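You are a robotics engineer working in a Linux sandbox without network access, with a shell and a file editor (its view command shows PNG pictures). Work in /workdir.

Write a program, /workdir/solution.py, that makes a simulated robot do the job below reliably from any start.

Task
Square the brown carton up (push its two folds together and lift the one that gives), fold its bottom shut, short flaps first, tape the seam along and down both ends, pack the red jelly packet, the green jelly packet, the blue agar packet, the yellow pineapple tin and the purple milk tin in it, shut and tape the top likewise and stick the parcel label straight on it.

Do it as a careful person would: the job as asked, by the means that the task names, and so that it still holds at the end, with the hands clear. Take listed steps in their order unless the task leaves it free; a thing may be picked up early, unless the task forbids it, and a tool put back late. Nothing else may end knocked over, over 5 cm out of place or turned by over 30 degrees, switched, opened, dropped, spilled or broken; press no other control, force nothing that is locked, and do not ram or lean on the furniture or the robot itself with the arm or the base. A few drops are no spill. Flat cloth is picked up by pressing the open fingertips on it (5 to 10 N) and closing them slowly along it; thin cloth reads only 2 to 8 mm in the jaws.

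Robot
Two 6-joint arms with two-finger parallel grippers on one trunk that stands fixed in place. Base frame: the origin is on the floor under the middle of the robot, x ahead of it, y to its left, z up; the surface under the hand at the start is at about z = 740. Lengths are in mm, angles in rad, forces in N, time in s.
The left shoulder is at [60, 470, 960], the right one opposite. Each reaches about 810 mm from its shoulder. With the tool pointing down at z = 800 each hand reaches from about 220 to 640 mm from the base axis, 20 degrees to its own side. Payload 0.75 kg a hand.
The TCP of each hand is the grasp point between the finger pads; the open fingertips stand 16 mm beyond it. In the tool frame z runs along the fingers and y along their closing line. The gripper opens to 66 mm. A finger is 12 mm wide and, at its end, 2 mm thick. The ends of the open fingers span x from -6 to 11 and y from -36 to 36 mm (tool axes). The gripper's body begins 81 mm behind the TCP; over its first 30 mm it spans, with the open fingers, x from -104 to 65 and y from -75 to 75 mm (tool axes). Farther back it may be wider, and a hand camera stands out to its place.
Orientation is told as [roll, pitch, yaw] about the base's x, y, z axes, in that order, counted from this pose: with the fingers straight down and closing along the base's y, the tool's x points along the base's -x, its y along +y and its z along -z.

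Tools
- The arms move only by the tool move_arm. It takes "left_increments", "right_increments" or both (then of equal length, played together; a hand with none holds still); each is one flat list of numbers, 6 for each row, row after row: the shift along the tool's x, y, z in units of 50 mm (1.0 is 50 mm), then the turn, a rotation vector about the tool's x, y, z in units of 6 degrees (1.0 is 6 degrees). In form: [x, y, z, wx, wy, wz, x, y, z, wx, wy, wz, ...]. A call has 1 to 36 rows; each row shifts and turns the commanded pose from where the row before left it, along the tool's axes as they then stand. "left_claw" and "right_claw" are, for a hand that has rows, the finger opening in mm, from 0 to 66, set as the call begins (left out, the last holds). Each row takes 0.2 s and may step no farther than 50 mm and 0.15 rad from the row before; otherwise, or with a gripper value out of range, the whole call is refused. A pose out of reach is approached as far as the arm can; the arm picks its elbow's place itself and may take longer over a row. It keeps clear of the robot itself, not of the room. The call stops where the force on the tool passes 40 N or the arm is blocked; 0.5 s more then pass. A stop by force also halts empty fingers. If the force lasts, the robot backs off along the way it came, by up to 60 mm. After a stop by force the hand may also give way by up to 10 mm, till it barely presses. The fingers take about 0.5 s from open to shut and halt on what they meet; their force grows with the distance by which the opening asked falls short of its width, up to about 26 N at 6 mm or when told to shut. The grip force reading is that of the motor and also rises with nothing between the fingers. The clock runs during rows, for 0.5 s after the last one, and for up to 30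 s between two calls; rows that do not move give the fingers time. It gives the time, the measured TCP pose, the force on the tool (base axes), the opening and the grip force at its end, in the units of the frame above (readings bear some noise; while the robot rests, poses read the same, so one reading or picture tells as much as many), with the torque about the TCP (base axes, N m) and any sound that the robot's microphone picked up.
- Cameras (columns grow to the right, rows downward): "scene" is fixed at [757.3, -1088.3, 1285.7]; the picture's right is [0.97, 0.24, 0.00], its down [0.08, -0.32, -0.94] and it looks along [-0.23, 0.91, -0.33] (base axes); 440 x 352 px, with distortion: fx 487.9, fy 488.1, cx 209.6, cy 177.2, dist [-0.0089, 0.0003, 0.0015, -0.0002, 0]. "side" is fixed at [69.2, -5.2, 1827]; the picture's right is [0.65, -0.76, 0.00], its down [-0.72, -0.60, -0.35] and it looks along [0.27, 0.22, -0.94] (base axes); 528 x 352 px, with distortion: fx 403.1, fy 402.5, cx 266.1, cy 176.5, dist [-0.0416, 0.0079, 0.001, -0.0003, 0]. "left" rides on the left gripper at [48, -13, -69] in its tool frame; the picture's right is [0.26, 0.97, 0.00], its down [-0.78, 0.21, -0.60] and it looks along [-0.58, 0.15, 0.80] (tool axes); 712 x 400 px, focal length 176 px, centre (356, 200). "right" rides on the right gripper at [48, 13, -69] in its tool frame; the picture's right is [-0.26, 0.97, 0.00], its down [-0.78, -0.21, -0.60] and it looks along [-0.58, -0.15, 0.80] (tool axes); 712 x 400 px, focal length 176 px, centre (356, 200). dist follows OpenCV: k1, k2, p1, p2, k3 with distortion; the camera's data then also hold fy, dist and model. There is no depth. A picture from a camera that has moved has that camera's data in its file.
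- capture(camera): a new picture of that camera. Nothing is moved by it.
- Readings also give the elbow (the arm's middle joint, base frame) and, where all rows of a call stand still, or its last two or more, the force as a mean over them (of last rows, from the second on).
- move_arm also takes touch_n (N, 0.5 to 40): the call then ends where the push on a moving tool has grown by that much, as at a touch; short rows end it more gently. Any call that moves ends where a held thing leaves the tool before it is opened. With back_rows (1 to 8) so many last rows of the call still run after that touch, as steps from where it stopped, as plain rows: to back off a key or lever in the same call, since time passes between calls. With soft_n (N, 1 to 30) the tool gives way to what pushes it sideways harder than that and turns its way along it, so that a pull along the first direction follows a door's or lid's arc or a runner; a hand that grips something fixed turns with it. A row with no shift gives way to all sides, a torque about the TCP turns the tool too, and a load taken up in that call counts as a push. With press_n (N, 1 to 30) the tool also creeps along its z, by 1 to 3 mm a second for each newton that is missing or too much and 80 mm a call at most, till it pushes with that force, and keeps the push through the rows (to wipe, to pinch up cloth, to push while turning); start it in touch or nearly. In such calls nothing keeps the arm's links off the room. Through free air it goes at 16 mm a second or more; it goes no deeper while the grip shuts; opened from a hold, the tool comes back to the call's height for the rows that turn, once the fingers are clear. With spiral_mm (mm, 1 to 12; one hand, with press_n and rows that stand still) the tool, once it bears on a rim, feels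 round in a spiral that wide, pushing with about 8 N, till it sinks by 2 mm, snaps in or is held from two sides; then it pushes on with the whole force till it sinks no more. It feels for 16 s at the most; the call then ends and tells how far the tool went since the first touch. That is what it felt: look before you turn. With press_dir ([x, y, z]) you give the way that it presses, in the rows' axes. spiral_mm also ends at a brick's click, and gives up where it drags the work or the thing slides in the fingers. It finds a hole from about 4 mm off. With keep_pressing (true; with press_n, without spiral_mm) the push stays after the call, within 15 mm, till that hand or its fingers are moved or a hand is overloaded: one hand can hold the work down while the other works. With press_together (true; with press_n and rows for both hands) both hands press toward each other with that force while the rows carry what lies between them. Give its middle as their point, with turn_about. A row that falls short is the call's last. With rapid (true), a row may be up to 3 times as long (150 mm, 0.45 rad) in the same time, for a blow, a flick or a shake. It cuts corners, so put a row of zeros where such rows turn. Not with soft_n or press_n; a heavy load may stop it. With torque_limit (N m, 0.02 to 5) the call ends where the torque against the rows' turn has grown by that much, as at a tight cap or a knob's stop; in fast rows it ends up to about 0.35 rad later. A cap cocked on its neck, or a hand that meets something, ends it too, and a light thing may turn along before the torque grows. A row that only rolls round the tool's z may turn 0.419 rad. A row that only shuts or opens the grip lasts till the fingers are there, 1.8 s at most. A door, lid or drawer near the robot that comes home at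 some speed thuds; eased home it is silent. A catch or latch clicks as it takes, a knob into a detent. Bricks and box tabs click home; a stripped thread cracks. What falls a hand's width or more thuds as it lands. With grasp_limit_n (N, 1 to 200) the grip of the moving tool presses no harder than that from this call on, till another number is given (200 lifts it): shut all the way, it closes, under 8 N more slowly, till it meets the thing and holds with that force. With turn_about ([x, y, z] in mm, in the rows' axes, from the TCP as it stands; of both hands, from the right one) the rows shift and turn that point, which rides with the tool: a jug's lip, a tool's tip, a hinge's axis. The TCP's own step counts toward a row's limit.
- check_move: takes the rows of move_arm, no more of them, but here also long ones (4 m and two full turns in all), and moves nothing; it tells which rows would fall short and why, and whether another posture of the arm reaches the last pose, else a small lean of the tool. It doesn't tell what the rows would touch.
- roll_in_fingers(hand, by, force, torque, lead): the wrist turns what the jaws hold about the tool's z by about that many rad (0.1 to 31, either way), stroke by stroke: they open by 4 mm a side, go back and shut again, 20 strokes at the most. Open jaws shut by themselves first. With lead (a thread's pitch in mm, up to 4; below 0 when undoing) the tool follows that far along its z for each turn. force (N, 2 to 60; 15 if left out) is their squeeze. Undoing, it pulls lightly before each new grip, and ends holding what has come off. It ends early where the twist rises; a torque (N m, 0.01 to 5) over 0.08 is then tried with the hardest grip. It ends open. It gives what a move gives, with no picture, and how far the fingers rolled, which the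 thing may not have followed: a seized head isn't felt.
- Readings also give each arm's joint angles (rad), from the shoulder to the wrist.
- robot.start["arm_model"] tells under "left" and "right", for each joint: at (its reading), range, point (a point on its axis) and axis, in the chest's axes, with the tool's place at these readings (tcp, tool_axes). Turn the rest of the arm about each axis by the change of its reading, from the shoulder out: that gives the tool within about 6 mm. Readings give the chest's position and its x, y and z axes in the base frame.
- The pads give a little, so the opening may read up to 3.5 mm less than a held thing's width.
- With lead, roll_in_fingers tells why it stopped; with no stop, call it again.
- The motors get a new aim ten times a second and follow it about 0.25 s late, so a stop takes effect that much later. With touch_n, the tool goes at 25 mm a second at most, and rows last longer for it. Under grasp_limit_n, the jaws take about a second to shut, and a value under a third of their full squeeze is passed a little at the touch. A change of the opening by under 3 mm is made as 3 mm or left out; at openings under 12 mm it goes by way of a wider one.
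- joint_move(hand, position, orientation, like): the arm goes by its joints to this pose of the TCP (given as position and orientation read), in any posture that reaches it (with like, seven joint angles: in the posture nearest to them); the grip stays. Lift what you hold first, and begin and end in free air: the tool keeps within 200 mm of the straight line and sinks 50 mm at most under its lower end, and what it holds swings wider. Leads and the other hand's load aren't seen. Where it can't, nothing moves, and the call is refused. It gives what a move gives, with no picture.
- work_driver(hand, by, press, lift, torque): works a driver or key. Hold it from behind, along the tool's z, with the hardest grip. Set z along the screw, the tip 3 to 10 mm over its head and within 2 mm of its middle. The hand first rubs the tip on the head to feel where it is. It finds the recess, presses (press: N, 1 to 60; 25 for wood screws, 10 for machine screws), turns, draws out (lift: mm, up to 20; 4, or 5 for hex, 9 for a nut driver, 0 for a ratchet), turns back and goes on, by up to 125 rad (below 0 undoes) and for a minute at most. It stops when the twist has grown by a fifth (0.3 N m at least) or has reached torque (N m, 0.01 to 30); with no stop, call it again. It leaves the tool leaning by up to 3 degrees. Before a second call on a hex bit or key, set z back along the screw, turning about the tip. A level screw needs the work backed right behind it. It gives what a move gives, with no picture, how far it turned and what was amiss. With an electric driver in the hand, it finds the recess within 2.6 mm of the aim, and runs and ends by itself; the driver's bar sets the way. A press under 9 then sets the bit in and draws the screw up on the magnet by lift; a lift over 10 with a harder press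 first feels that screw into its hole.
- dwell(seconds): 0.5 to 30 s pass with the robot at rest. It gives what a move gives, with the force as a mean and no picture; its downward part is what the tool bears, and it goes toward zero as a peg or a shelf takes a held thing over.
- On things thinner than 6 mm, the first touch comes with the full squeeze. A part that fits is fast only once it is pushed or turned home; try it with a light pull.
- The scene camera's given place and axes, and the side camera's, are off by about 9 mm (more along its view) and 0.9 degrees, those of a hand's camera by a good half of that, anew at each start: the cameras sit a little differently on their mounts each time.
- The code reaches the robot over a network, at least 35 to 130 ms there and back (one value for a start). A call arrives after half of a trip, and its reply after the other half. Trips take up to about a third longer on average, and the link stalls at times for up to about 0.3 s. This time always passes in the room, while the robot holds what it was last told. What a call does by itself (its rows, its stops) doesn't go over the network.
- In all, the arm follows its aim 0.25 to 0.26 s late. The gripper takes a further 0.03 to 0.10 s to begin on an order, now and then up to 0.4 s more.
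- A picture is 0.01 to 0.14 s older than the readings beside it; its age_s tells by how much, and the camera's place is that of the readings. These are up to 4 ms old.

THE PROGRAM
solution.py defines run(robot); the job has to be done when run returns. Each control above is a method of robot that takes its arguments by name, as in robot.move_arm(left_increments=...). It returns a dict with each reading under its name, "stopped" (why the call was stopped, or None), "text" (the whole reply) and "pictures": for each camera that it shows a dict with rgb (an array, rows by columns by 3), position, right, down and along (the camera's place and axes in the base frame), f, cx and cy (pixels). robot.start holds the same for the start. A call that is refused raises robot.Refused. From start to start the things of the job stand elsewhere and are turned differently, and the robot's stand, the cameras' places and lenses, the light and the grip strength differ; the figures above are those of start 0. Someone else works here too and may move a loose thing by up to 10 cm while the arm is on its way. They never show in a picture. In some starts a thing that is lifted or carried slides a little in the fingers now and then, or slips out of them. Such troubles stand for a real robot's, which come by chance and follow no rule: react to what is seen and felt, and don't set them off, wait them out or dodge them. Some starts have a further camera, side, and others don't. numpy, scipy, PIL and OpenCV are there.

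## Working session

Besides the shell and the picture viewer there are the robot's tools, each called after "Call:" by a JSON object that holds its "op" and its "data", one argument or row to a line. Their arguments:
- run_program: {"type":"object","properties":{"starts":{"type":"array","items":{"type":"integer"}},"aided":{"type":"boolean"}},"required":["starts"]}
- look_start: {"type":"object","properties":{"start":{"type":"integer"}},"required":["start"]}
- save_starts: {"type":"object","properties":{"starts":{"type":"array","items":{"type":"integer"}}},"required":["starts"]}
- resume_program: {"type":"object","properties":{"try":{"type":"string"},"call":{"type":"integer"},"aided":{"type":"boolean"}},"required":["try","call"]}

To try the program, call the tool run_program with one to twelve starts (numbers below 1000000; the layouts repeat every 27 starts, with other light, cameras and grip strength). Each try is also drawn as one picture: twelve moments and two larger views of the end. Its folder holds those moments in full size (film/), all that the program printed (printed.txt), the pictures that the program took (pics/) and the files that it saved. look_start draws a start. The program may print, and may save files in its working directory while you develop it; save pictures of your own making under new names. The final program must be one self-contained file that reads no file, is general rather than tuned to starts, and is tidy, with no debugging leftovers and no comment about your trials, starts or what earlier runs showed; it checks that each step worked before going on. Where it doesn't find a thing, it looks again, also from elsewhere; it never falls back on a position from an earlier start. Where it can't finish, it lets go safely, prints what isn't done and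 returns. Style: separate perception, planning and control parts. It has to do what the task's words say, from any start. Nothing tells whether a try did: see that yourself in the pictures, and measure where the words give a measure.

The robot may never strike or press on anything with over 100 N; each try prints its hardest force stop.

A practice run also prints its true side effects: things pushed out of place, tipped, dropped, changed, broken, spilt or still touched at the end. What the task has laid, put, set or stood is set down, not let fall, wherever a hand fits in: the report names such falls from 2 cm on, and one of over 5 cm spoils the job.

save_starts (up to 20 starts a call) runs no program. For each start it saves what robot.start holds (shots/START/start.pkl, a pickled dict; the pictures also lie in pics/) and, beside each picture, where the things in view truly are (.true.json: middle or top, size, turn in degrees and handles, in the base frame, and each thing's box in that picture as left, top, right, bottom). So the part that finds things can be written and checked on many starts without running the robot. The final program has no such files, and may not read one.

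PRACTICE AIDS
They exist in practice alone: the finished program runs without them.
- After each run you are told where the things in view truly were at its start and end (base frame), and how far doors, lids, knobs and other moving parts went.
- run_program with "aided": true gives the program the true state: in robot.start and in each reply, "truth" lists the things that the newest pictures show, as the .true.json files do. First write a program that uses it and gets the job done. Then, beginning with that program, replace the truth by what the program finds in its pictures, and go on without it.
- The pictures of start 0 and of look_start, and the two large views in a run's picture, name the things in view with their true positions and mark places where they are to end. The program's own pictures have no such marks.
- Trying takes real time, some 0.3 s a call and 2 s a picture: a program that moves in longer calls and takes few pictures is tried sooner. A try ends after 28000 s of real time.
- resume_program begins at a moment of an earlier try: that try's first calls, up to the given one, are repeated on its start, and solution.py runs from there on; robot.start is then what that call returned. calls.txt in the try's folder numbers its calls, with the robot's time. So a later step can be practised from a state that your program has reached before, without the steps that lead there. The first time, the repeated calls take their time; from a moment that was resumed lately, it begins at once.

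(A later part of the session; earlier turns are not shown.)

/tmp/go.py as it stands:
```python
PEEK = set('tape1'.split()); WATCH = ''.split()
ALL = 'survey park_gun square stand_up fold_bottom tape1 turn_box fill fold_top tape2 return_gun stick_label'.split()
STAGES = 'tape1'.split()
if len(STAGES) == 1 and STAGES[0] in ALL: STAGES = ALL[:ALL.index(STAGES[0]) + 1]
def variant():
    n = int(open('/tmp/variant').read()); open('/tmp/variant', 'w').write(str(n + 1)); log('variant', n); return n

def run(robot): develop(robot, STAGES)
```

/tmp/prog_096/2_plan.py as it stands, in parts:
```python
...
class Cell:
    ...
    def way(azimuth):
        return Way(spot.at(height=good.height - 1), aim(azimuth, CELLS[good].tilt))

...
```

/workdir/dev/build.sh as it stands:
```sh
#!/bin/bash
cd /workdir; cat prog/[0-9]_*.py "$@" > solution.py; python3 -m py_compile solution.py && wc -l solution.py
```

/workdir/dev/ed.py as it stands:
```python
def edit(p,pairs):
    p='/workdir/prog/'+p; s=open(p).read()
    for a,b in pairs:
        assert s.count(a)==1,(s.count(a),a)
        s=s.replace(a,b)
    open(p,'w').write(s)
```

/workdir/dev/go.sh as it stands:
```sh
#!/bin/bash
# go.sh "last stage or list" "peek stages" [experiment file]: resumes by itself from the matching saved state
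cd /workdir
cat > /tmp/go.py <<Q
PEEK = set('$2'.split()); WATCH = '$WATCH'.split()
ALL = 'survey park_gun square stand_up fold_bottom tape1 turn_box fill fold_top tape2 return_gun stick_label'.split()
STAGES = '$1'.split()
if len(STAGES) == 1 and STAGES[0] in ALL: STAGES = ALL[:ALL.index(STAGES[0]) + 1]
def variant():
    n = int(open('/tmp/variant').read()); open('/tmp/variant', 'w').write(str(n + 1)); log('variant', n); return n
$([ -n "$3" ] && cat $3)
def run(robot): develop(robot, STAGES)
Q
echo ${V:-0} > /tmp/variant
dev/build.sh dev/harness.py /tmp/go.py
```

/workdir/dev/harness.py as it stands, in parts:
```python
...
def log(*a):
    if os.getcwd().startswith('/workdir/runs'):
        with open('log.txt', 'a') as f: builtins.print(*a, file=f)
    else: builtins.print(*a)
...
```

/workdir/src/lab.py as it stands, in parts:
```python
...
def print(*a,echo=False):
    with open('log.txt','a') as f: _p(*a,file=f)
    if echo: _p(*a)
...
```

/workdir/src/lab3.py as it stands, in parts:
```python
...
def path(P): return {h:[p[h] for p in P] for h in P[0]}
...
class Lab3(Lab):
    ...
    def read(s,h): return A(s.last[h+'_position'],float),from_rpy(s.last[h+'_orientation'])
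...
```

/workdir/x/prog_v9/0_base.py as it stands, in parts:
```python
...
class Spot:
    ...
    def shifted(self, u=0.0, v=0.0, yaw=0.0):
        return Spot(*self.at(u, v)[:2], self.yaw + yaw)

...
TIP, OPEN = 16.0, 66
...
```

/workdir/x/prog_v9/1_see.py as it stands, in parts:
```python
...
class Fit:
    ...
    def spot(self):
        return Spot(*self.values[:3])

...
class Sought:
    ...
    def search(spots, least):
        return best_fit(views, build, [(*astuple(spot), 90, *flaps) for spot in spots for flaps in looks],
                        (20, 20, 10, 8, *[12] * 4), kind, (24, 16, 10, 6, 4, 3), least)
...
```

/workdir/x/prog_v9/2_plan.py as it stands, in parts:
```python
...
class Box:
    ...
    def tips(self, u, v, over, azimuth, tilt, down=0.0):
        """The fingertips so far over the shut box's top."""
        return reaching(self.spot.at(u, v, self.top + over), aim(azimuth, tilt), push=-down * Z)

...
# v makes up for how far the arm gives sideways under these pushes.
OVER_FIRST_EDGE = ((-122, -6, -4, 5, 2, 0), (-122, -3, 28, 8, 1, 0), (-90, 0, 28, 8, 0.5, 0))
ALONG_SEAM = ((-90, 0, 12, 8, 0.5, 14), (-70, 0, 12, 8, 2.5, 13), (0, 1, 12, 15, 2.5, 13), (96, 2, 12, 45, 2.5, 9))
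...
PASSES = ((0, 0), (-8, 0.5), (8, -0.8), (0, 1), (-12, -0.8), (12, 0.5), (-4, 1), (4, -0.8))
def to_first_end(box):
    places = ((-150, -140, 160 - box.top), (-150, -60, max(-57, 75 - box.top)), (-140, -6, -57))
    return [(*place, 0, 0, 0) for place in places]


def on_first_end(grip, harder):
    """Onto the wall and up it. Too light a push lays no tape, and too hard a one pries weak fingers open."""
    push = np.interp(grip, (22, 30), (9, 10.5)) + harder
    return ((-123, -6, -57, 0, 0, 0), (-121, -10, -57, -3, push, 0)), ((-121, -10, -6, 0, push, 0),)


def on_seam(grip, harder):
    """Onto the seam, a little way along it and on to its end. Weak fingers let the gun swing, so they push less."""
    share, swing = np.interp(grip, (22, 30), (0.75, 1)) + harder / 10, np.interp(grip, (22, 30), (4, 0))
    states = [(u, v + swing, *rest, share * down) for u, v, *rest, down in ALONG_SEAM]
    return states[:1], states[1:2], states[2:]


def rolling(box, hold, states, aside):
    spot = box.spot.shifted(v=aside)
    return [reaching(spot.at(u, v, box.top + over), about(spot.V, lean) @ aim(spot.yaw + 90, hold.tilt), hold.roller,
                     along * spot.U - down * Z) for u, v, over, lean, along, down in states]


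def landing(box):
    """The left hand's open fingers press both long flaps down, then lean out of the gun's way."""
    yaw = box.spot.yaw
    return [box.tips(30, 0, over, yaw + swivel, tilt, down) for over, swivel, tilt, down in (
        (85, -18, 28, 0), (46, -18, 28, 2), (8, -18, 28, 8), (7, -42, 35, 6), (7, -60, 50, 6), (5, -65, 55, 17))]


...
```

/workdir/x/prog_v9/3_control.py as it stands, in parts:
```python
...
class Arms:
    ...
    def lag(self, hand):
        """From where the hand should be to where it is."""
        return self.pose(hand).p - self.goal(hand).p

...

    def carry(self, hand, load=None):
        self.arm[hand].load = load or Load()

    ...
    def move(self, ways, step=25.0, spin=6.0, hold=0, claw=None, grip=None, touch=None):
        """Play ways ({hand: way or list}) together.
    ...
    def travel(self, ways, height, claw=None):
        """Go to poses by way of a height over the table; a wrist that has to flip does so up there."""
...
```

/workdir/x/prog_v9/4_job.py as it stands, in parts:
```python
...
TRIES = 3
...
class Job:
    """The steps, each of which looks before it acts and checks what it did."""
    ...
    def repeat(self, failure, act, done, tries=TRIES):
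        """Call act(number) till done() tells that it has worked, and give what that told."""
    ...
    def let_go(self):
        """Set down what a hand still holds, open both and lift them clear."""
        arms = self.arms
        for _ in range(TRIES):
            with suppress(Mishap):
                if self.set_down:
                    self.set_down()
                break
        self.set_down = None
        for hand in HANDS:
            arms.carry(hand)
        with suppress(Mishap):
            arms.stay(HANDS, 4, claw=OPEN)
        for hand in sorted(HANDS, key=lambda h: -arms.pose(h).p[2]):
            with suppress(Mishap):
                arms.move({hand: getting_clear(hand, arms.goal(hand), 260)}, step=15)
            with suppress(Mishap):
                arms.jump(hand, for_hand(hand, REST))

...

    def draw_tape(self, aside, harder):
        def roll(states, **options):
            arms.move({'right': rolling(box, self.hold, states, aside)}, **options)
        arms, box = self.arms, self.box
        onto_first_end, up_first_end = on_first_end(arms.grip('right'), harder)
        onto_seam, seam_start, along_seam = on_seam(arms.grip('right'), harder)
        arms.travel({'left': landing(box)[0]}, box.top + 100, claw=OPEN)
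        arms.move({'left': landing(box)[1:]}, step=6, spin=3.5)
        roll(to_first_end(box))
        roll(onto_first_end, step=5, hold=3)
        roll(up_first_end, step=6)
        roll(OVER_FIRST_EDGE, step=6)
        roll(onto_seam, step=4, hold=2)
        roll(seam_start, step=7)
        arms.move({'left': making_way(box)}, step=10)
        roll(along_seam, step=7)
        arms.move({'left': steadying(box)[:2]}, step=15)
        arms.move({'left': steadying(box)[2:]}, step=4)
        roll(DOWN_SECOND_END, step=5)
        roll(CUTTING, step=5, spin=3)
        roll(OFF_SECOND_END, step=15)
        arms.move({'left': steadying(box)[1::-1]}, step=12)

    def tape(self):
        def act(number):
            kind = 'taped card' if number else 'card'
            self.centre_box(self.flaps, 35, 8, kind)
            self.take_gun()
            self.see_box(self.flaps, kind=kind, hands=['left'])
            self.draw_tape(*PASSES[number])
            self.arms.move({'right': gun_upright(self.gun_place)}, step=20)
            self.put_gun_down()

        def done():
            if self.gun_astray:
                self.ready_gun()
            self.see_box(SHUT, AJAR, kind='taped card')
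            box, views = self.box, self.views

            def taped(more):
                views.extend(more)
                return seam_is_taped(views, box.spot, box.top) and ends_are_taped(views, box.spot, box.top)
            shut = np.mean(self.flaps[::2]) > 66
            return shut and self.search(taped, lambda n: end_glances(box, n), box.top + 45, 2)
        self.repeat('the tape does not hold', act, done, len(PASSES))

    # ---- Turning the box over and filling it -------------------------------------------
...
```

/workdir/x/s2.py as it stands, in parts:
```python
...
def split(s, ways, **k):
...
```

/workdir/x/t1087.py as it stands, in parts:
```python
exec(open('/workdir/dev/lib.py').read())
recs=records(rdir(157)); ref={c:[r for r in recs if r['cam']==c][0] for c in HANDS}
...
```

View /workdir/view/m.png

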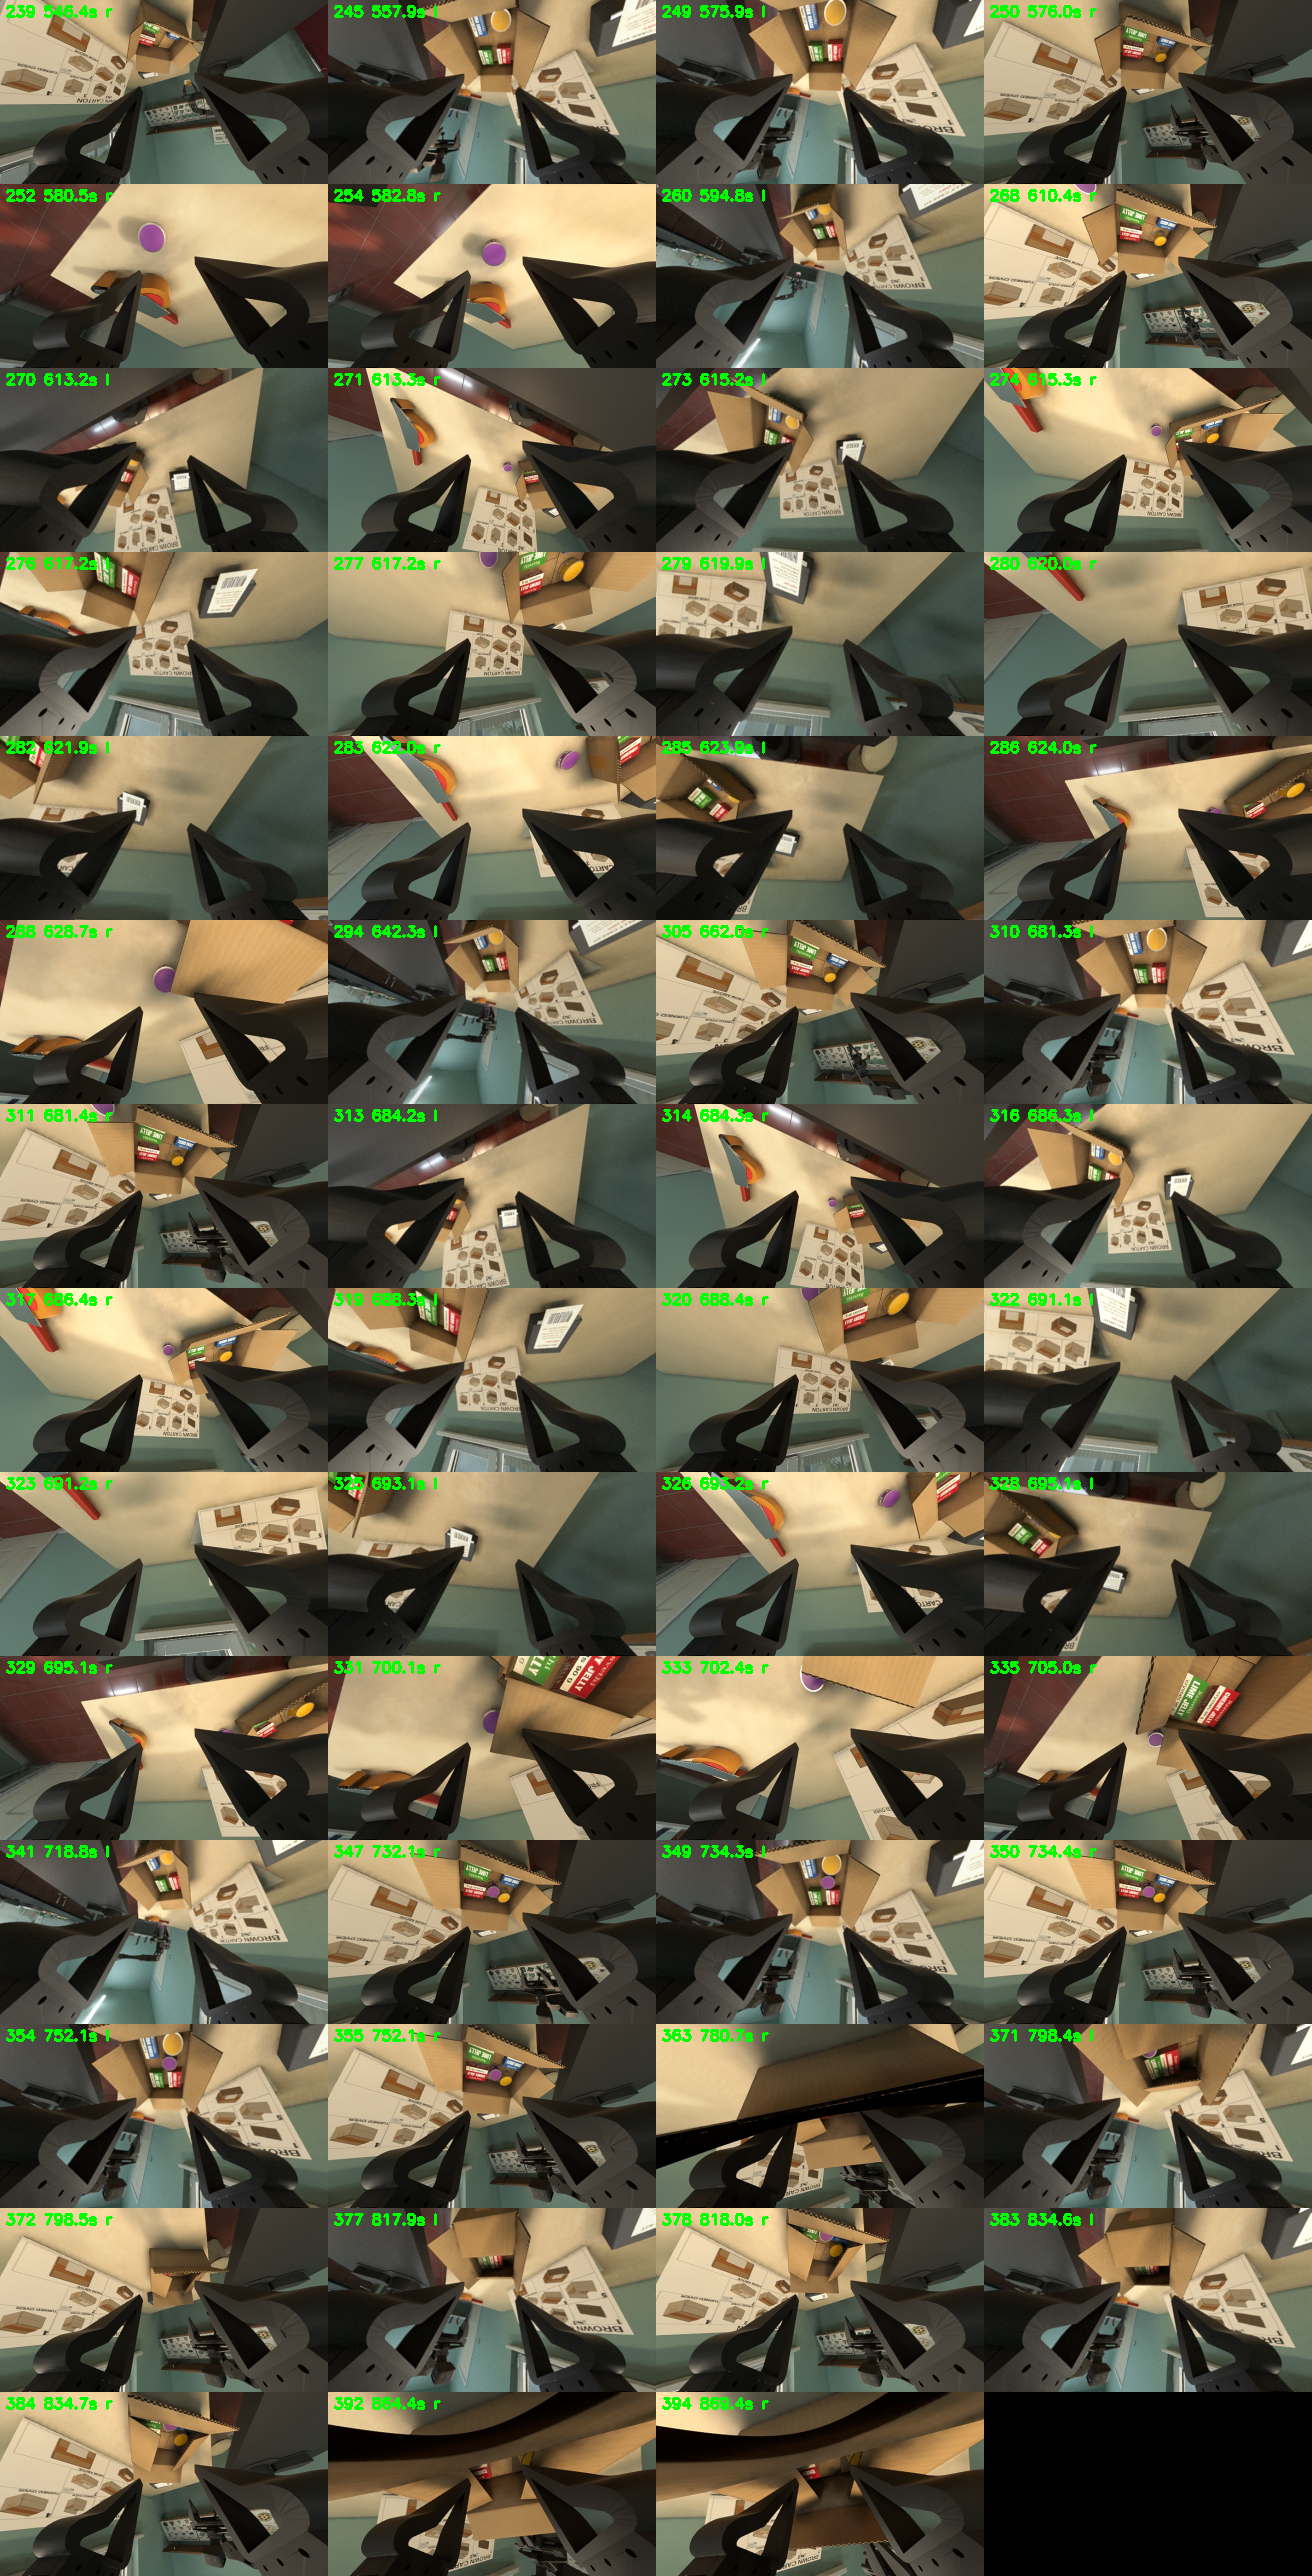

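```bash
cd /workdir && cat > x/seamlag.py <<'E'
import glob, re, numpy as np
rows = []
for f in sorted(glob.glob('/workdir/runs/1[2-9]*/log.txt')):
    L = [l for l in open(f) if re.match(r'#\d+ tape', l)]
    hands = ''.join('b' if '|' in l else l.split()[2] for l in L)
    for m in re.finditer('llrrrrrrlrll', hands):
        i = m.start()
        def e(l): return [int(x) for x in re.search(r'e\[([^\]]*)\]', l).group(1).split()]
        g = re.search(r'g(\d+)/(\d+)', L[i + 2]).groups()
        rows.append((f[14:-8], L[i].split()[1], int(g[1]), e(L[i + 3]), e(L[i + 6]), e(L[i + 7])))
print(len(rows))
z = np.array([(r[2], r[4][2], r[5][2]) for r in rows])
for lo, hi in ((0, 24), (24, 28), (28, 40)):
    s = z[(z[:, 0] >= lo) & (z[:, 0] < hi)]
    if len(s): print(lo, hi, len(s), 'onto', np.percentile(s[:, 1], [0, 5, 50, 95, 100]), 'start', np.percentile(s[:, 2], [0, 5, 50, 95, 100]))
for r in sorted(rows, key=lambda r: r[4][2])[:8]: print(r)
E
python3 x/seamlag.py; sed -n 1,30p prog/0_base.py
```

```text
65
0 24 21 onto [ 1.  1.  5.  8. 18.] start [ 1.  1.  5.  7. 18.]
24 28 8 onto [0.   0.7  3.5  7.95 9.  ] start [0.   0.35 3.5  7.6  9.  ]
28 40 36 onto [ 1.    2.    4.    9.25 10.  ] start [ 1.    1.75  4.    9.5  11.  ]
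('138_start1028', 'tape2', 24, [15, -7, -4], [3, -1, 0], [5, -6, 0])
('127_start1012', 'tape2', 22, [16, -9, 3], [2, -4, 1], [4, -7, 1])
('138_start1029', 'tape2', 32, [16, -5, 3], [4, 0, 1], [6, -4, 1])
('138_start1031', 'tape1', 22, [18, -9, 4], [3, -6, 1], [5, -6, 1])
('128_start1012', 'tape2', 22, [23, -14, 1], [2, -4, 2], [4, -8, 2])
('138_start1025', 'tape1', 32, [19, -10, 9], [4, -6, 2], [6, -7, 3])
('138_start1027', 'tape2', 28, [14, -5, -1], [0, 2, 2], [2, -2, 1])
('138_start1028', 'tape1', 24, [18, -7, -1], [2, -3, 2], [4, -5, 1])
"""Square up, fold, tape, pack and label a carton with two arms.

Lengths are in mm, forces in N, joint angles in rad and all other angles in degrees.
The file has five parts: geometry, perception, planning, control and the job.
"""
from contextlib import suppress
from dataclasses import astuple, dataclass, field, replace
from functools import partial
from itertools import product
from typing import Callable

import cv2
import numpy as np
from scipy.ndimage import map_coordinates
from scipy.spatial.transform import Rotation

# ======================================================================================
# Geometry
# ======================================================================================

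DEG = np.pi / 180
X, Y, Z = np.eye(3)
ZERO = np.zeros(3)
HANDS = ('left', 'right')
SIDES = (('left', 1), ('right', -1))
TABLE, TABLE_EDGE = 740.0, 270.0
DOWN = np.diag([-1.0, 1.0, -1.0])


class Trouble(Exception):
```

```bash
cd /workdir && cat > /tmp/e.py <<'E'
import sys; sys.path.insert(0, '/workdir/dev')
from ed import edit
edit('0_base.py', [("from itertools import product", "from itertools import cycle, product")])
edit('2_plan.py', [('''def landing(box):
    """The left hand's open fingers press both long flaps down, then lean out of the gun's way."""
    yaw = box.spot.yaw
    return [box.tips(30, 0, over, yaw + swivel, tilt, down) for over, swivel, tilt, down in (
        (85, -18, 28, 0), (46, -18, 28, 2), (8, -18, 28, 8), (7, -42, 35, 6), (7, -60, 50, 6), (5, -65, 55, 17))]
''', '''def landing(box, shut):
    """The left hand's open fingers press both long flaps down, then lean out of the gun's way.

    A box that is shut already would be dragged along by that, so they come down on it leaning.
    """
    states = ((85, -65, 55, 0), (16, -65, 55, 0), (5, -65, 55, 4)) if shut else (
        (85, -18, 28, 0), (46, -18, 28, 2), (8, -18, 28, 8), (7, -42, 35, 6), (7, -60, 50, 6))
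    return [box.tips(30, 0, over, box.spot.yaw + swivel, tilt, down)
            for over, swivel, tilt, down in (*states, (5, -65, 55, 17))]
''')])
edit('4_job.py', [('''        arms.travel({'left': landing(box)[0]}, box.top + 100, claw=OPEN)
        arms.move({'left': landing(box)[1:]}, step=6, spin=3.5)
''', '''        holding = landing(box, min(self.flaps[::2]) > 75)
        arms.travel({'left': holding[0]}, box.top + 100, claw=OPEN)
        arms.move({'left': holding[1:]}, step=6, spin=3.5)
'''), ('''        roll(OVER_FIRST_EDGE, step=6)
        roll(onto_seam, step=4, hold=2)
        roll(seam_start, step=7)
''', '''        for _ in range(TRIES):
            roll(OVER_FIRST_EDGE, step=6)
            roll(onto_seam, step=4, hold=2)
            if arms.lag('right')[2] > -15:
                break
            # Nothing bears the roller: the box has slid on, and the roller has come down before its edge.
            box = replace(box, spot=box.spot.shifted(u=15))
        roll(seam_start, step=7)
'''), ('''            self.draw_tape(*PASSES[number])
''', '''            self.draw_tape(*next(passes))
'''), ('''        self.repeat('the tape does not hold', act, done, len(PASSES))
''', '''        passes = cycle(PASSES)
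        self.repeat('the tape does not hold', act, done, len(PASSES) + TRIES)
''')])
E
python3 /tmp/e.py; grep -n "landing" prog/*.py dev/*.py; cat > x/e_retape.py <<'E'
_dt = Job.draw_tape
def _shifted(s, *a):
    k = variant()
    if k >= 1: s.box = replace(s.box, spot=s.box.spot.shifted(u=-22))
    _dt(s, *a)
Job.draw_tape = _shifted
Job.tape12 = Job.tape
E
dev/go.sh "tape1 tape2 tape12" "tape2 tape12" x/e_retape.py; cat > dev/lg2.sh <<'E'
#!/bin/bash
sed -e 's/ sh .*//' -e 's/ tape[12]* / /' $1/log.txt | awk '/^#/{if(l)print l; l=$0; next} /^ +T /{l=l " ||" $0; next} {if(l)print l; l=""; print} END{print l}' | sed 's/  */ /g' | cut -c1-150
E
chmod +x dev/lg2.sh
```

```text
prog/2_plan.py:564:def landing(box, shut):
prog/4_job.py:483:        holding = landing(box, min(self.flaps[::2]) > 75)
2773 solution.py
```

Call:
{"op": "resume_program", "data": {
  "try": "191_start1098",
  "call": 428,
  "aided": true
}}

```text
start 1098: the program ran to its end; ended at 913 s after 154 calls; force stops 0; side effects: none; picture: runs/192_start1098/film.png
truly, at the start (base frame, mm): brown carton middle [497.0, 183.0, 742.0], turned -111.0 degrees; red jelly packet middle [362.0, 437.0, 755.0], turned -110.0 degrees; brown carton inside top [460.0, 197.0, 818.0], turned -111.0 degrees; green jelly packet middle [448.0, 411.0, 755.0], turned -86.0 degrees; blue agar packet middle [477.0, 528.0, 752.0], turned -67.0 degrees; yellow pineapple tin middle [351.0, 531.0, 758.0], turned -106.0 degrees; purple milk tin middle [423.0, -285.0, 757.0], turned -108.0 degrees; parcel label middle [577.0, 463.0, 815.0], turned -76.0 degrees; brown carton right bottom flap middle [357.0, 44.0, 744.0], turned to -0.0 degrees (shut 90.0, open 0.0); brown carton back bottom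 flap middle [364.0, 74.0, 751.0], turned to 0.0 degrees (shut 90.0, open 0.0); brown carton back wall middle [442.0, 43.0, 751.0], turned to 178.0 degrees (shut 90.0, open 0.0); brown carton back top flap middle [521.0, 13.0, 751.0], turned to 0.0 degrees (shut 90.0, open 0.0); brown carton front bottom flap middle [419.0, 213.0, 742.0], turned to 0.0 degrees (shut 90.0, open 0.0); brown carton left bottom flap middle [433.0, 240.0, 748.0], turned to 0.0 degrees (shut 90.0, open 0.0); brown carton left wall middle [508.0, 211.0, 748.0], turned to 2.0 degrees (shut 90.0, open 0.0); red tape gun middle [510.0, -165.0, 769.0], turned 10.0 degrees
truly, at the end (base frame, mm): brown carton middle [356.0, -64.0, 861.0], turned -48.0 degrees; red jelly packet middle [362.0, 437.0, 755.0], turned -110.0 degrees; brown carton inside top [413.0, -13.0, 901.0], turned -48.0 degrees; green jelly packet middle [448.0, 411.0, 755.0], turned -86.0 degrees; blue agar packet middle [477.0, 528.0, 752.0], turned -67.0 degrees; yellow pineapple tin middle [351.0, 531.0, 758.0], turned -106.0 degrees; purple milk tin middle [405.0, -279.0, 757.0], turned -128.0 degrees; parcel label middle [577.0, 463.0, 815.0], turned -76.0 degrees; brown carton left bottom flap middle [369.0, 35.0, 901.0], turned to 93.2 degrees (shut 90.0, open 0.0); brown carton right bottom flap middle [462.0, -66.0, 901.0], turned to 94.0 degrees (shut 90.0, open 0.0); brown carton left wall middle [345.0, 64.0, 861.0], turned to 87.5 degrees (shut 90.0, open 0.0); brown carton right wall middle [486.0, -96.0, 861.0], turned to 87.5 degrees (shut 90.0, open 0.0); brown carton front bottom flap middle [384.0, -39.0, 907.0], turned to 90.4 degrees (shut 90.0, open 0.0); brown carton back bottom flap middle [446.0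, 8.0, 907.0], turned to 90.4 degrees (shut 90.0, open 0.0); brown carton left top flap middle [345.0, 64.0, 782.0], turned to 0.0 degrees (shut 90.0, open 0.0); brown carton back wall middle [475.0, 33.0, 861.0], turned to 92.5 degrees (shut 90.0, open 0.0)
truly, parts that move: brown carton right bottom flap turns from 90 (shut) to 0 (open) degrees: -0 at the start, -1.1 to 172 on the way, 94 at the end; brown carton back bottom flap turns from 90 (shut) to 0 (open) degrees: 0 at the start, -0.8 to 90.4 on the way, 90.4 at the end; brown carton back wall turns from 90 (shut) to 0 (open) degrees: 178 at the start, 45 to 178 on the way, 92.5 at the end; brown carton back top flap turns from 90 (shut) to 0 (open) degrees: 0 at the start, -0.9 to 1.3 on the way, -0.5 at the end; brown carton front bottom flap turns from 90 (shut) to 0 (open) degrees: 0 at the start, -0.5 to 90.5 on the way, 90.4 at the end; brown carton left bottom flap turns from 90 (shut) to 0 (open) degrees: 0 at the start, -0.5 to 172 on the way, 93.2 at the end; brown carton left wall turns from 90 (shut) to 0 (open) degrees: 2 at the start, 2 to 135 on the way, 87.5 at the end; brown carton left top flap turns from 90 (shut) to 0 (open) degrees: 0 at the start, 0 to 0 on the way, 0 at the end
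tape2 505; tape12 582;
```

```bash
cd /workdir && dev/build.sh > /dev/null; dev/lg2.sh runs/192_start1098 | awk '/variant/{n=19} n>0{print; n--} /DONE|CHECK|LETGO/'
```

```text
variant 0
#452 l [440 -28 1002] e[0 -1 -1] F[-14 9 -2] g66/0 || T [356.0, -65.0, 861.0] y-49 t90
#454 l [439 -28 924] e[-1 0 1] F[-2 0 21] g66/0 || T [356.0, -65.0, 861.0] y-49 t90
#456 r [297 108 1061] e[1 -2 5] F[-2 -13 -6] g22/32 || T [356.0, -65.0, 861.0] y-49 t90
#458 r [316 92 1057] e[17 -9 2] F[-6 -5 -6] g24/33 || T [356.0, -65.0, 861.0] y-49 t90
#460 r [323 85 1104] e[17 -7 -4] F[-3 8 -10] g24/33 rip, rip || T [356.0, -65.0, 861.0] y-49 t90
#462 r [356 54 1142] e[3 0 -2] F[7 14 1] g22/33 || T [356.0, -65.0, 861.0] y-49 t90
#464 r [354 51 1130] e[1 -3 2] F[2 7 12] g22/32 rip || T [358.0, -64.0, 861.0] y-49 t90
#466 r [370 35 1130] e[3 -4 2] F[1 5 9] g22/32 rip || T [358.0, -64.0, 861.0] y-49 t90
#468 l [495 77 1009] e[1 0 0] F[14 -7 0] g66/0 || T [358.0, -64.0, 861.0] y-49 t90
#471 r [567 -188 1082] e[ 5 -10 -6] F[-9 -1 0] g23/33 rip || T [357.0, -64.0, 861.0] y-49 t90
#473 l [388 20 936] e[-1 -1 1] F[0 0 3] g66/0 || T [357.0, -64.0, 861.0] y-49 t90
#475 l [388 20 924] e[-1 0 2] F[0 3 30] g66/0 || T [357.0, -65.0, 861.0] y-49 t90
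#478 r [613 -237 958] e[-2 2 0] F[6 -6 0] g22/33 || T [357.0, -65.0, 861.0] y-48 t90
#480 r [555 -170 1043] e[0 1 2] F[14 0 -3] g22/33 || T [357.0, -65.0, 861.0] y-48 t90
#482 r [495 -256 1152] e[2 -1 -1] F[9 3 -2] g22/33 snap || T [357.0, -65.0, 861.0] y-48 t90
#484 l [389 19 981] e[0 -1 1] F[1 -1 -5] g66/0 || T [356.0, -64.0, 861.0] y-49 t90
#486 r [464 -430 1017] e[2 0 2] F[3 2 -2] g22/32 || T [356.0, -64.0, 861.0] y-49 t90
#488 r [414 -431 1010] e[2 -1 1] F[-7 0 -8] g22/32 || T [356.0, -64.0, 861.0] y-49 t90
DONE 505 [356.0, -64.0, 861.0] y-49 t90
variant 1
#529 l [424 -9 999] e[-2 0 -3] F[-8 5 -1] g66/0 || T [356.0, -64.0, 861.0] y-49 t90
#531 l [426 -11 924] e[0 -2 1] F[3 -2 22] g66/0 || T [356.0, -64.0, 861.0] y-49 t90
#533 r [285 126 1065] e[2 -1 4] F[-2 -13 -8] g22/32 || T [356.0, -64.0, 861.0] y-49 t90
#535 r [310 107 1062] e[25 -11 3] F[-4 -2 -4] g23/34 || T [357.0, -65.0, 861.0] y-48 t90
#537 r [318 99 1108] e[27 -11 -4] F[-1 7 -9] g23/33 rip, rip || T [357.0, -65.0, 861.0] y-48 t90
#539 r [344 70 1148] e[5 -1 -1] F[6 17 2] g22/33 || T [357.0, -65.0, 861.0] y-48 t90
#541 r [343 68 1133] e[4 -3 1] F[3 8 12] g22/32 rip || T [357.0, -65.0, 861.0] y-48 t90
#543 r [347 58 1133] e[-5 2 1] F[2 12 11] g22/33 || T [356.0, -65.0, 861.0] y-48 t90
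#545 l [478 94 1008] e[-1 0 -1] F[12 -5 -1] g66/0 || T [356.0, -65.0, 861.0] y-48 t90
#548 r [555 -173 1085] e[ 6 -10 -7] F[-8 -2 -1] g23/33 rip || T [356.0, -65.0, 861.0] y-48 t90
#550 l [374 37 937] e[-1 -1 2] F[1 0 3] g66/0 || T [356.0, -65.0, 861.0] y-48 t90
#552 l [374 39 925] e[-1 1 2] F[2 1 27] g66/0 || T [356.0, -65.0, 861.0] y-48 t90
#555 r [608 -234 961] e[5 -9 1] F[6 -7 2] g23/33 || T [356.0, -65.0, 861.0] y-48 t90
#557 r [550 -165 1053] e[7 -9 8] F[13 -3 -1] g23/33 || T [356.0, -65.0, 861.0] y-48 t90
#559 r [482 -239 1157] e[3 -1 -1] F[9 2 -2] g22/33 snap || T [356.0, -65.0, 861.0] y-48 t90
#561 l [375 37 982] e[0 0 1] F[1 -1 -6] g66/0 || T [356.0, -64.0, 861.0] y-48 t90
#563 r [463 -430 1018] e[0 0 3] F[-1 0 -2] g22/33 || T [356.0, -64.0, 861.0] y-48 t90
#565 r [413 -430 1010] e[0 0 2] F[-6 0 -7] g22/32 || T [356.0, -64.0, 861.0] y-48 t90
DONE 582 [356.0, -64.0, 861.0] y-48 t90
```

```bash
cd /workdir && sed -i 's/if k >= 1: s.box = replace(s.box, spot=s.box.spot.shifted(u=-22))/s.box = replace(s.box, spot=s.box.spot.shifted(u=(-29, -38, 0, 0, 0, 0, 0, 0, 0)[k]))/' x/e_retape.py && dev/go.sh "tape1 tape2 tape12" "tape2 tape12" x/e_retape.py
```

```text
2773 solution.py
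```

Call:
{"op": "resume_program", "data": {
  "try": "191_start1098",
  "call": 428,
  "aided": true
}}

```text
start 1098: the program ran to its end; ended at 933 s after 166 calls; force stops 0; side effects: none; picture: runs/193_start1098/film.png
truly, at the start (base frame, mm): brown carton middle [497.0, 183.0, 742.0], turned -111.0 degrees; red jelly packet middle [362.0, 437.0, 755.0], turned -110.0 degrees; brown carton inside top [460.0, 197.0, 818.0], turned -111.0 degrees; green jelly packet middle [448.0, 411.0, 755.0], turned -86.0 degrees; blue agar packet middle [477.0, 528.0, 752.0], turned -67.0 degrees; yellow pineapple tin middle [351.0, 531.0, 758.0], turned -106.0 degrees; purple milk tin middle [423.0, -285.0, 757.0], turned -108.0 degrees; parcel label middle [577.0, 463.0, 815.0], turned -76.0 degrees; brown carton right bottom flap middle [357.0, 44.0, 744.0], turned to -0.0 degrees (shut 90.0, open 0.0); brown carton back bottom flap middle [364.0, 74.0, 751.0], turned to 0.0 degrees (shut 90.0, open 0.0); brown carton back wall middle [442.0, 43.0, 751.0], turned to 178.0 degrees (shut 90.0, open 0.0); brown carton back top flap middle [521.0, 13.0, 751.0], turned to 0.0 degrees (shut 90.0, open 0.0); brown carton front bottom flap middle [419.0, 213.0, 742.0], turned to 0.0 degrees (shut 90.0, open 0.0); brown carton left bottom flap middle [433.0, 240.0, 748.0], turned to 0.0 degrees (shut 90.0, open 0.0); brown carton left wall middle [508.0, 211.0, 748.0], turned to 2.0 degrees (shut 90.0, open 0.0); red tape gun middle [510.0, -165.0, 769.0], turned 10.0 degrees
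truly, at the end (base frame, mm): brown carton middle [358.0, -66.0, 861.0], turned -48.0 degrees; red jelly packet middle [362.0, 437.0, 755.0], turned -110.0 degrees; brown carton inside top [415.0, -15.0, 901.0], turned -48.0 degrees; green jelly packet middle [448.0, 411.0, 755.0], turned -86.0 degrees; blue agar packet middle [477.0, 528.0, 752.0], turned -67.0 degrees; yellow pineapple tin middle [351.0, 531.0, 758.0], turned -106.0 degrees; purple milk tin middle [405.0, -279.0, 757.0], turned -128.0 degrees; parcel label middle [577.0, 463.0, 815.0], turned -76.0 degrees; brown carton left bottom flap middle [371.0, 33.0, 901.0], turned to 93.2 degrees (shut 90.0, open 0.0); brown carton right bottom flap middle [464.0, -67.0, 901.0], turned to 93.9 degrees (shut 90.0, open 0.0); brown carton left wall middle [346.0, 63.0, 861.0], turned to 87.5 degrees (shut 90.0, open 0.0); brown carton right wall middle [489.0, -97.0, 861.0], turned to 87.5 degrees (shut 90.0, open 0.0); brown carton front bottom flap middle [387.0, -41.0, 907.0], turned to 90.4 degrees (shut 90.0, open 0.0); brown carton back bottom flap middle [448.0, 6.0, 907.0], turned to 90.4 degrees (shut 90.0, open 0.0); brown carton left top flap middle [346.0, 63.0, 782.0], turned to 0.0 degrees (shut 90.0, open 0.0); brown carton back wall middle [477.0, 32.0, 861.0], turned to 92.5 degrees (shut 90.0, open 0.0)
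truly, parts that move: brown carton right bottom flap turns from 90 (shut) to 0 (open) degrees: -0 at the start, -0 to 93.9 on the way, 93.9 at the end; brown carton back bottom flap turns from 90 (shut) to 0 (open) degrees: 0 at the start, 0 to 90.5 on the way, 90.4 at the end; brown carton back wall turns from 90 (shut) to 0 (open) degrees: 178 at the start, 92.5 to 178 on the way, 92.5 at the end; brown carton back top flap turns from 90 (shut) to 0 (open) degrees: 0 at the start, 0 to 0 on the way, 0 at the end; brown carton front bottom flap turns from 90 (shut) to 0 (open) degrees: 0 at the start, 0 to 90.4 on the way, 90.4 at the end; brown carton left bottom flap turns from 90 (shut) to 0 (open) degrees: 0 at the start, 0 to 93.2 on the way, 93.2 at the end; brown carton left wall turns from 90 (shut) to 0 (open) degrees: 2 at the start, 2 to 87.5 on the way, 87.5 at the end; brown carton right wall turns from 90 (shut) to 0 (open) degrees: 87.5 at the start, 87.5 to 87.5 on the way, 87.5 at the end
tape2 509; tape12 594;
```

```bash
cd /workdir && dev/build.sh > /dev/null; dev/lg2.sh runs/193_start1098 | awk '/variant/{n=20} n>0{print; n--; next} /DONE|CHECK|LETGO|TROUBLE/'
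```

```text
variant 0
#452 l [420 -5 999] e[-1 0 -3] F[-5 5 1] g66/0 || T [356.0, -65.0, 861.0] y-49 t90
#454 l [420 -5 925] e[-1 0 2] F[1 -2 22] g66/0 || T [356.0, -65.0, 861.0] y-49 t90
#456 r [280 130 1058] e[2 -1 2] F[-2 -15 -8] g22/32 || T [356.0, -65.0, 861.0] y-49 t90
#458 r [307 110 1056] e[26 -13 2] F[-5 -8 -8] g22/33 || T [357.0, -66.0, 861.0] y-48 t90
#460 r [314 103 1104] e[27 -12 -3] F[-1 8 -9] g22/33 rip, rip || T [358.0, -66.0, 861.0] y-48 t90
#462 r [337 76 1142] e[2 0 -2] F[6 17 2] g22/32 || T [358.0, -66.0, 861.0] y-48 t90
#464 r [330 76 1104] e[-4 -1 -24] F[2 10 0] g22/32 || T [358.0, -66.0, 861.0] y-48 t90
#466 r [347 65 1142] e[2 -1 -1] F[5 16 1] g22/32 || T [358.0, -66.0, 861.0] y-48 t90
#468 r [345 61 1133] e[1 -5 5] F[2 8 14] g22/32 rip || T [358.0, -66.0, 861.0] y-48 t90
#470 r [355 49 1133] e[-3 -2 5] F[0 10 13] g22/32 rip || T [358.0, -66.0, 861.0] y-48 t90
#472 l [484 88 1011] e[0 0 2] F[13 -6 -1] g66/0 || T [358.0, -66.0, 861.0] y-48 t90
#475 r [558 -176 1084] e[6 -9 -5] F[-9 -2 0] g23/33 rip || T [358.0, -66.0, 861.0] y-48 t90
#477 l [379 32 936] e[-1 1 1] F[1 0 4] g66/0 || T [358.0, -66.0, 861.0] y-48 t90
#479 l [377 31 925] e[-3 -1 2] F[0 2 32] g66/0 || T [356.0, -67.0, 861.0] y-48 t90
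#482 r [609 -235 959] e[3 -8 2] F[3 -7 1] g23/33 || T [357.0, -67.0, 861.0] y-48 t90
#484 r [552 -168 1048] e[6 -8 7] F[15 -3 -2] g23/33 || T [357.0, -67.0, 861.0] y-48 t90
#486 r [486 -243 1152] e[2 0 -1] F[10 3 -2] g22/33 snap || T [357.0, -67.0, 861.0] y-48 t90
#488 l [378 30 983] e[-2 -1 2] F[0 -1 -5] g66/0 || T [357.0, -66.0, 861.0] y-48 t90
#490 r [464 -431 1019] e[1 -1 4] F[0 0 -1] g22/32 || T [357.0, -66.0, 861.0] y-48 t90
DONE 509 [357.0, -66.0, 861.0] y-48 t90
variant 1
#533 l [416 0 999] e[0 -1 -3] F[-5 2 1] g66/0 || T [357.0, -66.0, 861.0] y-48 t90
#535 l [415 -1 924] e[0 -2 2] F[7 -4 23] g66/0 || T [357.0, -66.0, 861.0] y-48 t90
#537 r [273 135 1061] e[1 -2 4] F[-2 -13 -8] g22/33 || T [357.0, -66.0, 861.0] y-48 t90
#539 r [304 114 1056] e[30 -14 2] F[-4 -4 -4] g22/33 || T [358.0, -67.0, 861.0] y-48 t90
#541 r [311 107 1103] e[30 -13 -4] F[-1 7 -9] g22/33 rip || T [358.0, -67.0, 861.0] y-48 t90
#543 r [332 81 1141] e[4 -1 -3] F[6 17 1] g22/32 || T [358.0, -67.0, 861.0] y-48 t90
#545 r [330 78 1105] e[ 2 -3 -23] F[2 5 0] g22/32 || T [358.0, -67.0, 861.0] y-48 t90
#547 r [341 70 1142] e[3 0 -2] F[7 16 1] g22/32 || T [358.0, -67.0, 861.0] y-48 t90
#549 r [331 70 1111] e[-7 -1 -17] F[0 4 0] g22/32 rip || T [358.0, -67.0, 861.0] y-48 t90
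#551 r [349 60 1142] e[0 1 -1] F[5 15 1] g22/32 || T [358.0, -67.0, 861.0] y-48 t90
#553 r [349 55 1133] e[0 -4 5] F[2 7 15] g22/32 || T [359.0, -67.0, 861.0] y-48 t90
#555 r [354 46 1134] e[-8 2 6] F[0 9 12] g22/33 || T [359.0, -67.0, 861.0] y-48 t90
#557 l [488 82 1009] e[0 0 1] F[13 -6 0] g66/0 rip || T [359.0, -67.0, 861.0] y-48 t90
#560 r [563 -181 1083] e[5 -9 -6] F[-9 -2 0] g23/33 rip || T [359.0, -67.0, 861.0] y-48 t90
#562 l [383 25 936] e[-1 -1 1] F[1 -1 3] g66/0 || T [359.0, -67.0, 861.0] y-48 t90
#564 l [382 25 925] e[-2 -1 2] F[0 0 29] g66/0 || T [358.0, -67.0, 861.0] y-48 t90
#567 r [613 -236 958] e[1 -4 0] F[5 -7 1] g22/33 || T [359.0, -67.0, 861.0] y-48 t90
#569 r [556 -171 1046] e[5 -6 5] F[13 -2 -2] g23/33 || T [359.0, -67.0, 861.0] y-48 t90
#571 r [492 -250 1152] e[3 -2 -1] F[10 2 -2] g22/33 snap || T [359.0, -67.0, 861.0] y-48 t90
DONE 594 [358.0, -66.0, 861.0] y-48 t90
```

```bash
cd /workdir && sed -i "s/arms.lag('right')\[2\] > -15/arms.lag('right')[2] > -10/" prog/4_job.py && cat > x/rip.py <<'E'
import glob, re, numpy as np
rows = []
for f in sorted(glob.glob('/workdir/runs/1[2-9]*/log.txt')):
    A = open(f).read().split('\n')
    idx = [n for n, l in enumerate(A) if re.match(r'#\d+ tape', l)]
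    L = [A[n] for n in idx]
    hands = ''.join('b' if '|' in l else l.split()[2] for l in L)
    for m in re.finditer('llrrrrrrlrll', hands):
        i = m.start()
        g = re.search(r'g(\d+)/(\d+)', L[i + 2]).groups()
        res = '?'
        for l in A[idx[i + 11]:]:
            if l.startswith('DONE'): res = 'ok'; break
            if 'fit gun [' in l and res != '?': break
            if 'CHECK' in l: res = l.split()[1]
            if 'TROUBLE' in l or 'LETGO' in l and res == '?': res = 'letgo'; break
        rows.append((f[14:-8], L[i].split()[1], int(g[1]), *['rip' in L[i + k] for k in (3, 4, 5, 6, 7)], res))
from collections import Counter
print(Counter((r[3] or r[4] or r[5], r[-1]) for r in rows))
for r in rows:
    if not (r[3] or r[4] or r[5]) or r[-1] != 'ok': print(r)
E
python3 x/rip.py
```

```text
Counter({(True, 'ok'): 55, (True, 'seam_is_taped'): 5, (True, 'letgo'): 5, (False, 'seam_is_taped'): 1, (False, 'ends_are_taped'): 1})
('138_start1030', 'tape1', 33, False, True, True, False, True, 'seam_is_taped')
('138_start1030', 'tape1', 32, False, True, False, False, False, 'seam_is_taped')
('162_start1049', 'tape1', 32, False, True, False, False, False, 'letgo')
('164_start1038', 'tape1', 22, False, True, False, False, False, 'letgo')
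('164_start1038', 'tape1', 23, False, True, False, False, False, 'letgo')
('165_start1026', 'tape2', 20, True, True, False, True, True, 'seam_is_taped')
('165_start1026', 'tape2', 21, False, False, False, False, False, 'seam_is_taped')
('165_start1038', 'tape2', 22, True, True, False, True, True, 'seam_is_taped')
('165_start1038', 'tape2', 23, True, False, False, False, False, 'seam_is_taped')
('168_start1026', 'tape2', 21, True, True, False, True, True, 'letgo')
('169_start1038', 'tape2', 23, True, True, False, True, True, 'letgo')
('191_start1098', 'tape1', 32, False, False, False, True, True, 'ends_are_taped')
```

```bash
cd /workdir && cat > /tmp/e.py <<'E'
import sys; sys.path.insert(0, '/workdir/dev')
from ed import edit
edit('2_plan.py', [('''OVER_FIRST_EDGE = (''', '''OFF_FIRST_END = ((-140, -6, -6, 0, 0, 0), (-140, -6, -57, 0, 0, 0))
OVER_FIRST_EDGE = (''')])
edit('3_control.py', [('''    def carry(self, hand, load=None):''', '''    def heard(self, sound):
        return sound in (self.reply.get('heard') or '')

    def carry(self, hand, load=None):''')])
s = open('/workdir/prog/4_job.py').read()
a, b = s.index('    def draw_tape('), s.index("        roll(seam_start, step=7)")
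s = s[:a] + '''    def draw_tape(self, aside, harder):
        def roll(states, **options):
            """Tells whether tape was heard to come off the roll."""
            arms.move({'right': rolling(box, self.hold, states, aside)}, **options)
            return arms.heard('rip')
        arms, box, grip = self.arms, self.box, self.arms.grip('right')
        onto_seam, seam_start, along_seam = on_seam(grip, harder)
        holding = landing(box, min(self.flaps[::2]) > 75)
        arms.travel({'left': holding[0]}, box.top + 100, claw=OPEN)
        arms.move({'left': holding[1:]}, step=6, spin=3.5)
        for number in range(TRIES):
            onto_first_end, up_first_end = on_first_end(grip, harder + number)
            roll(OFF_FIRST_END if number else to_first_end(box))
            if any([roll(onto_first_end, step=5, hold=3), roll(up_first_end, step=6)]):
                break
        for _ in range(TRIES):
            roll(OVER_FIRST_EDGE, step=6)
            roll(onto_seam, step=4, hold=2)
            if arms.lag('right')[2] > -10:
                break
            # Nothing bears the roller: the box has slid on, and the roller has come down before its edge.
            box = replace(box, spot=box.spot.shifted(u=15))
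''' + s[b:]
open('/workdir/prog/4_job.py', 'w').write(s)
E
python3 /tmp/e.py; grep -n "heard" runs/191_start1098/*.txt | head -3; dev/go.sh "fold_bottom tape1" "tape1"
```

```text
2774 solution.py
```

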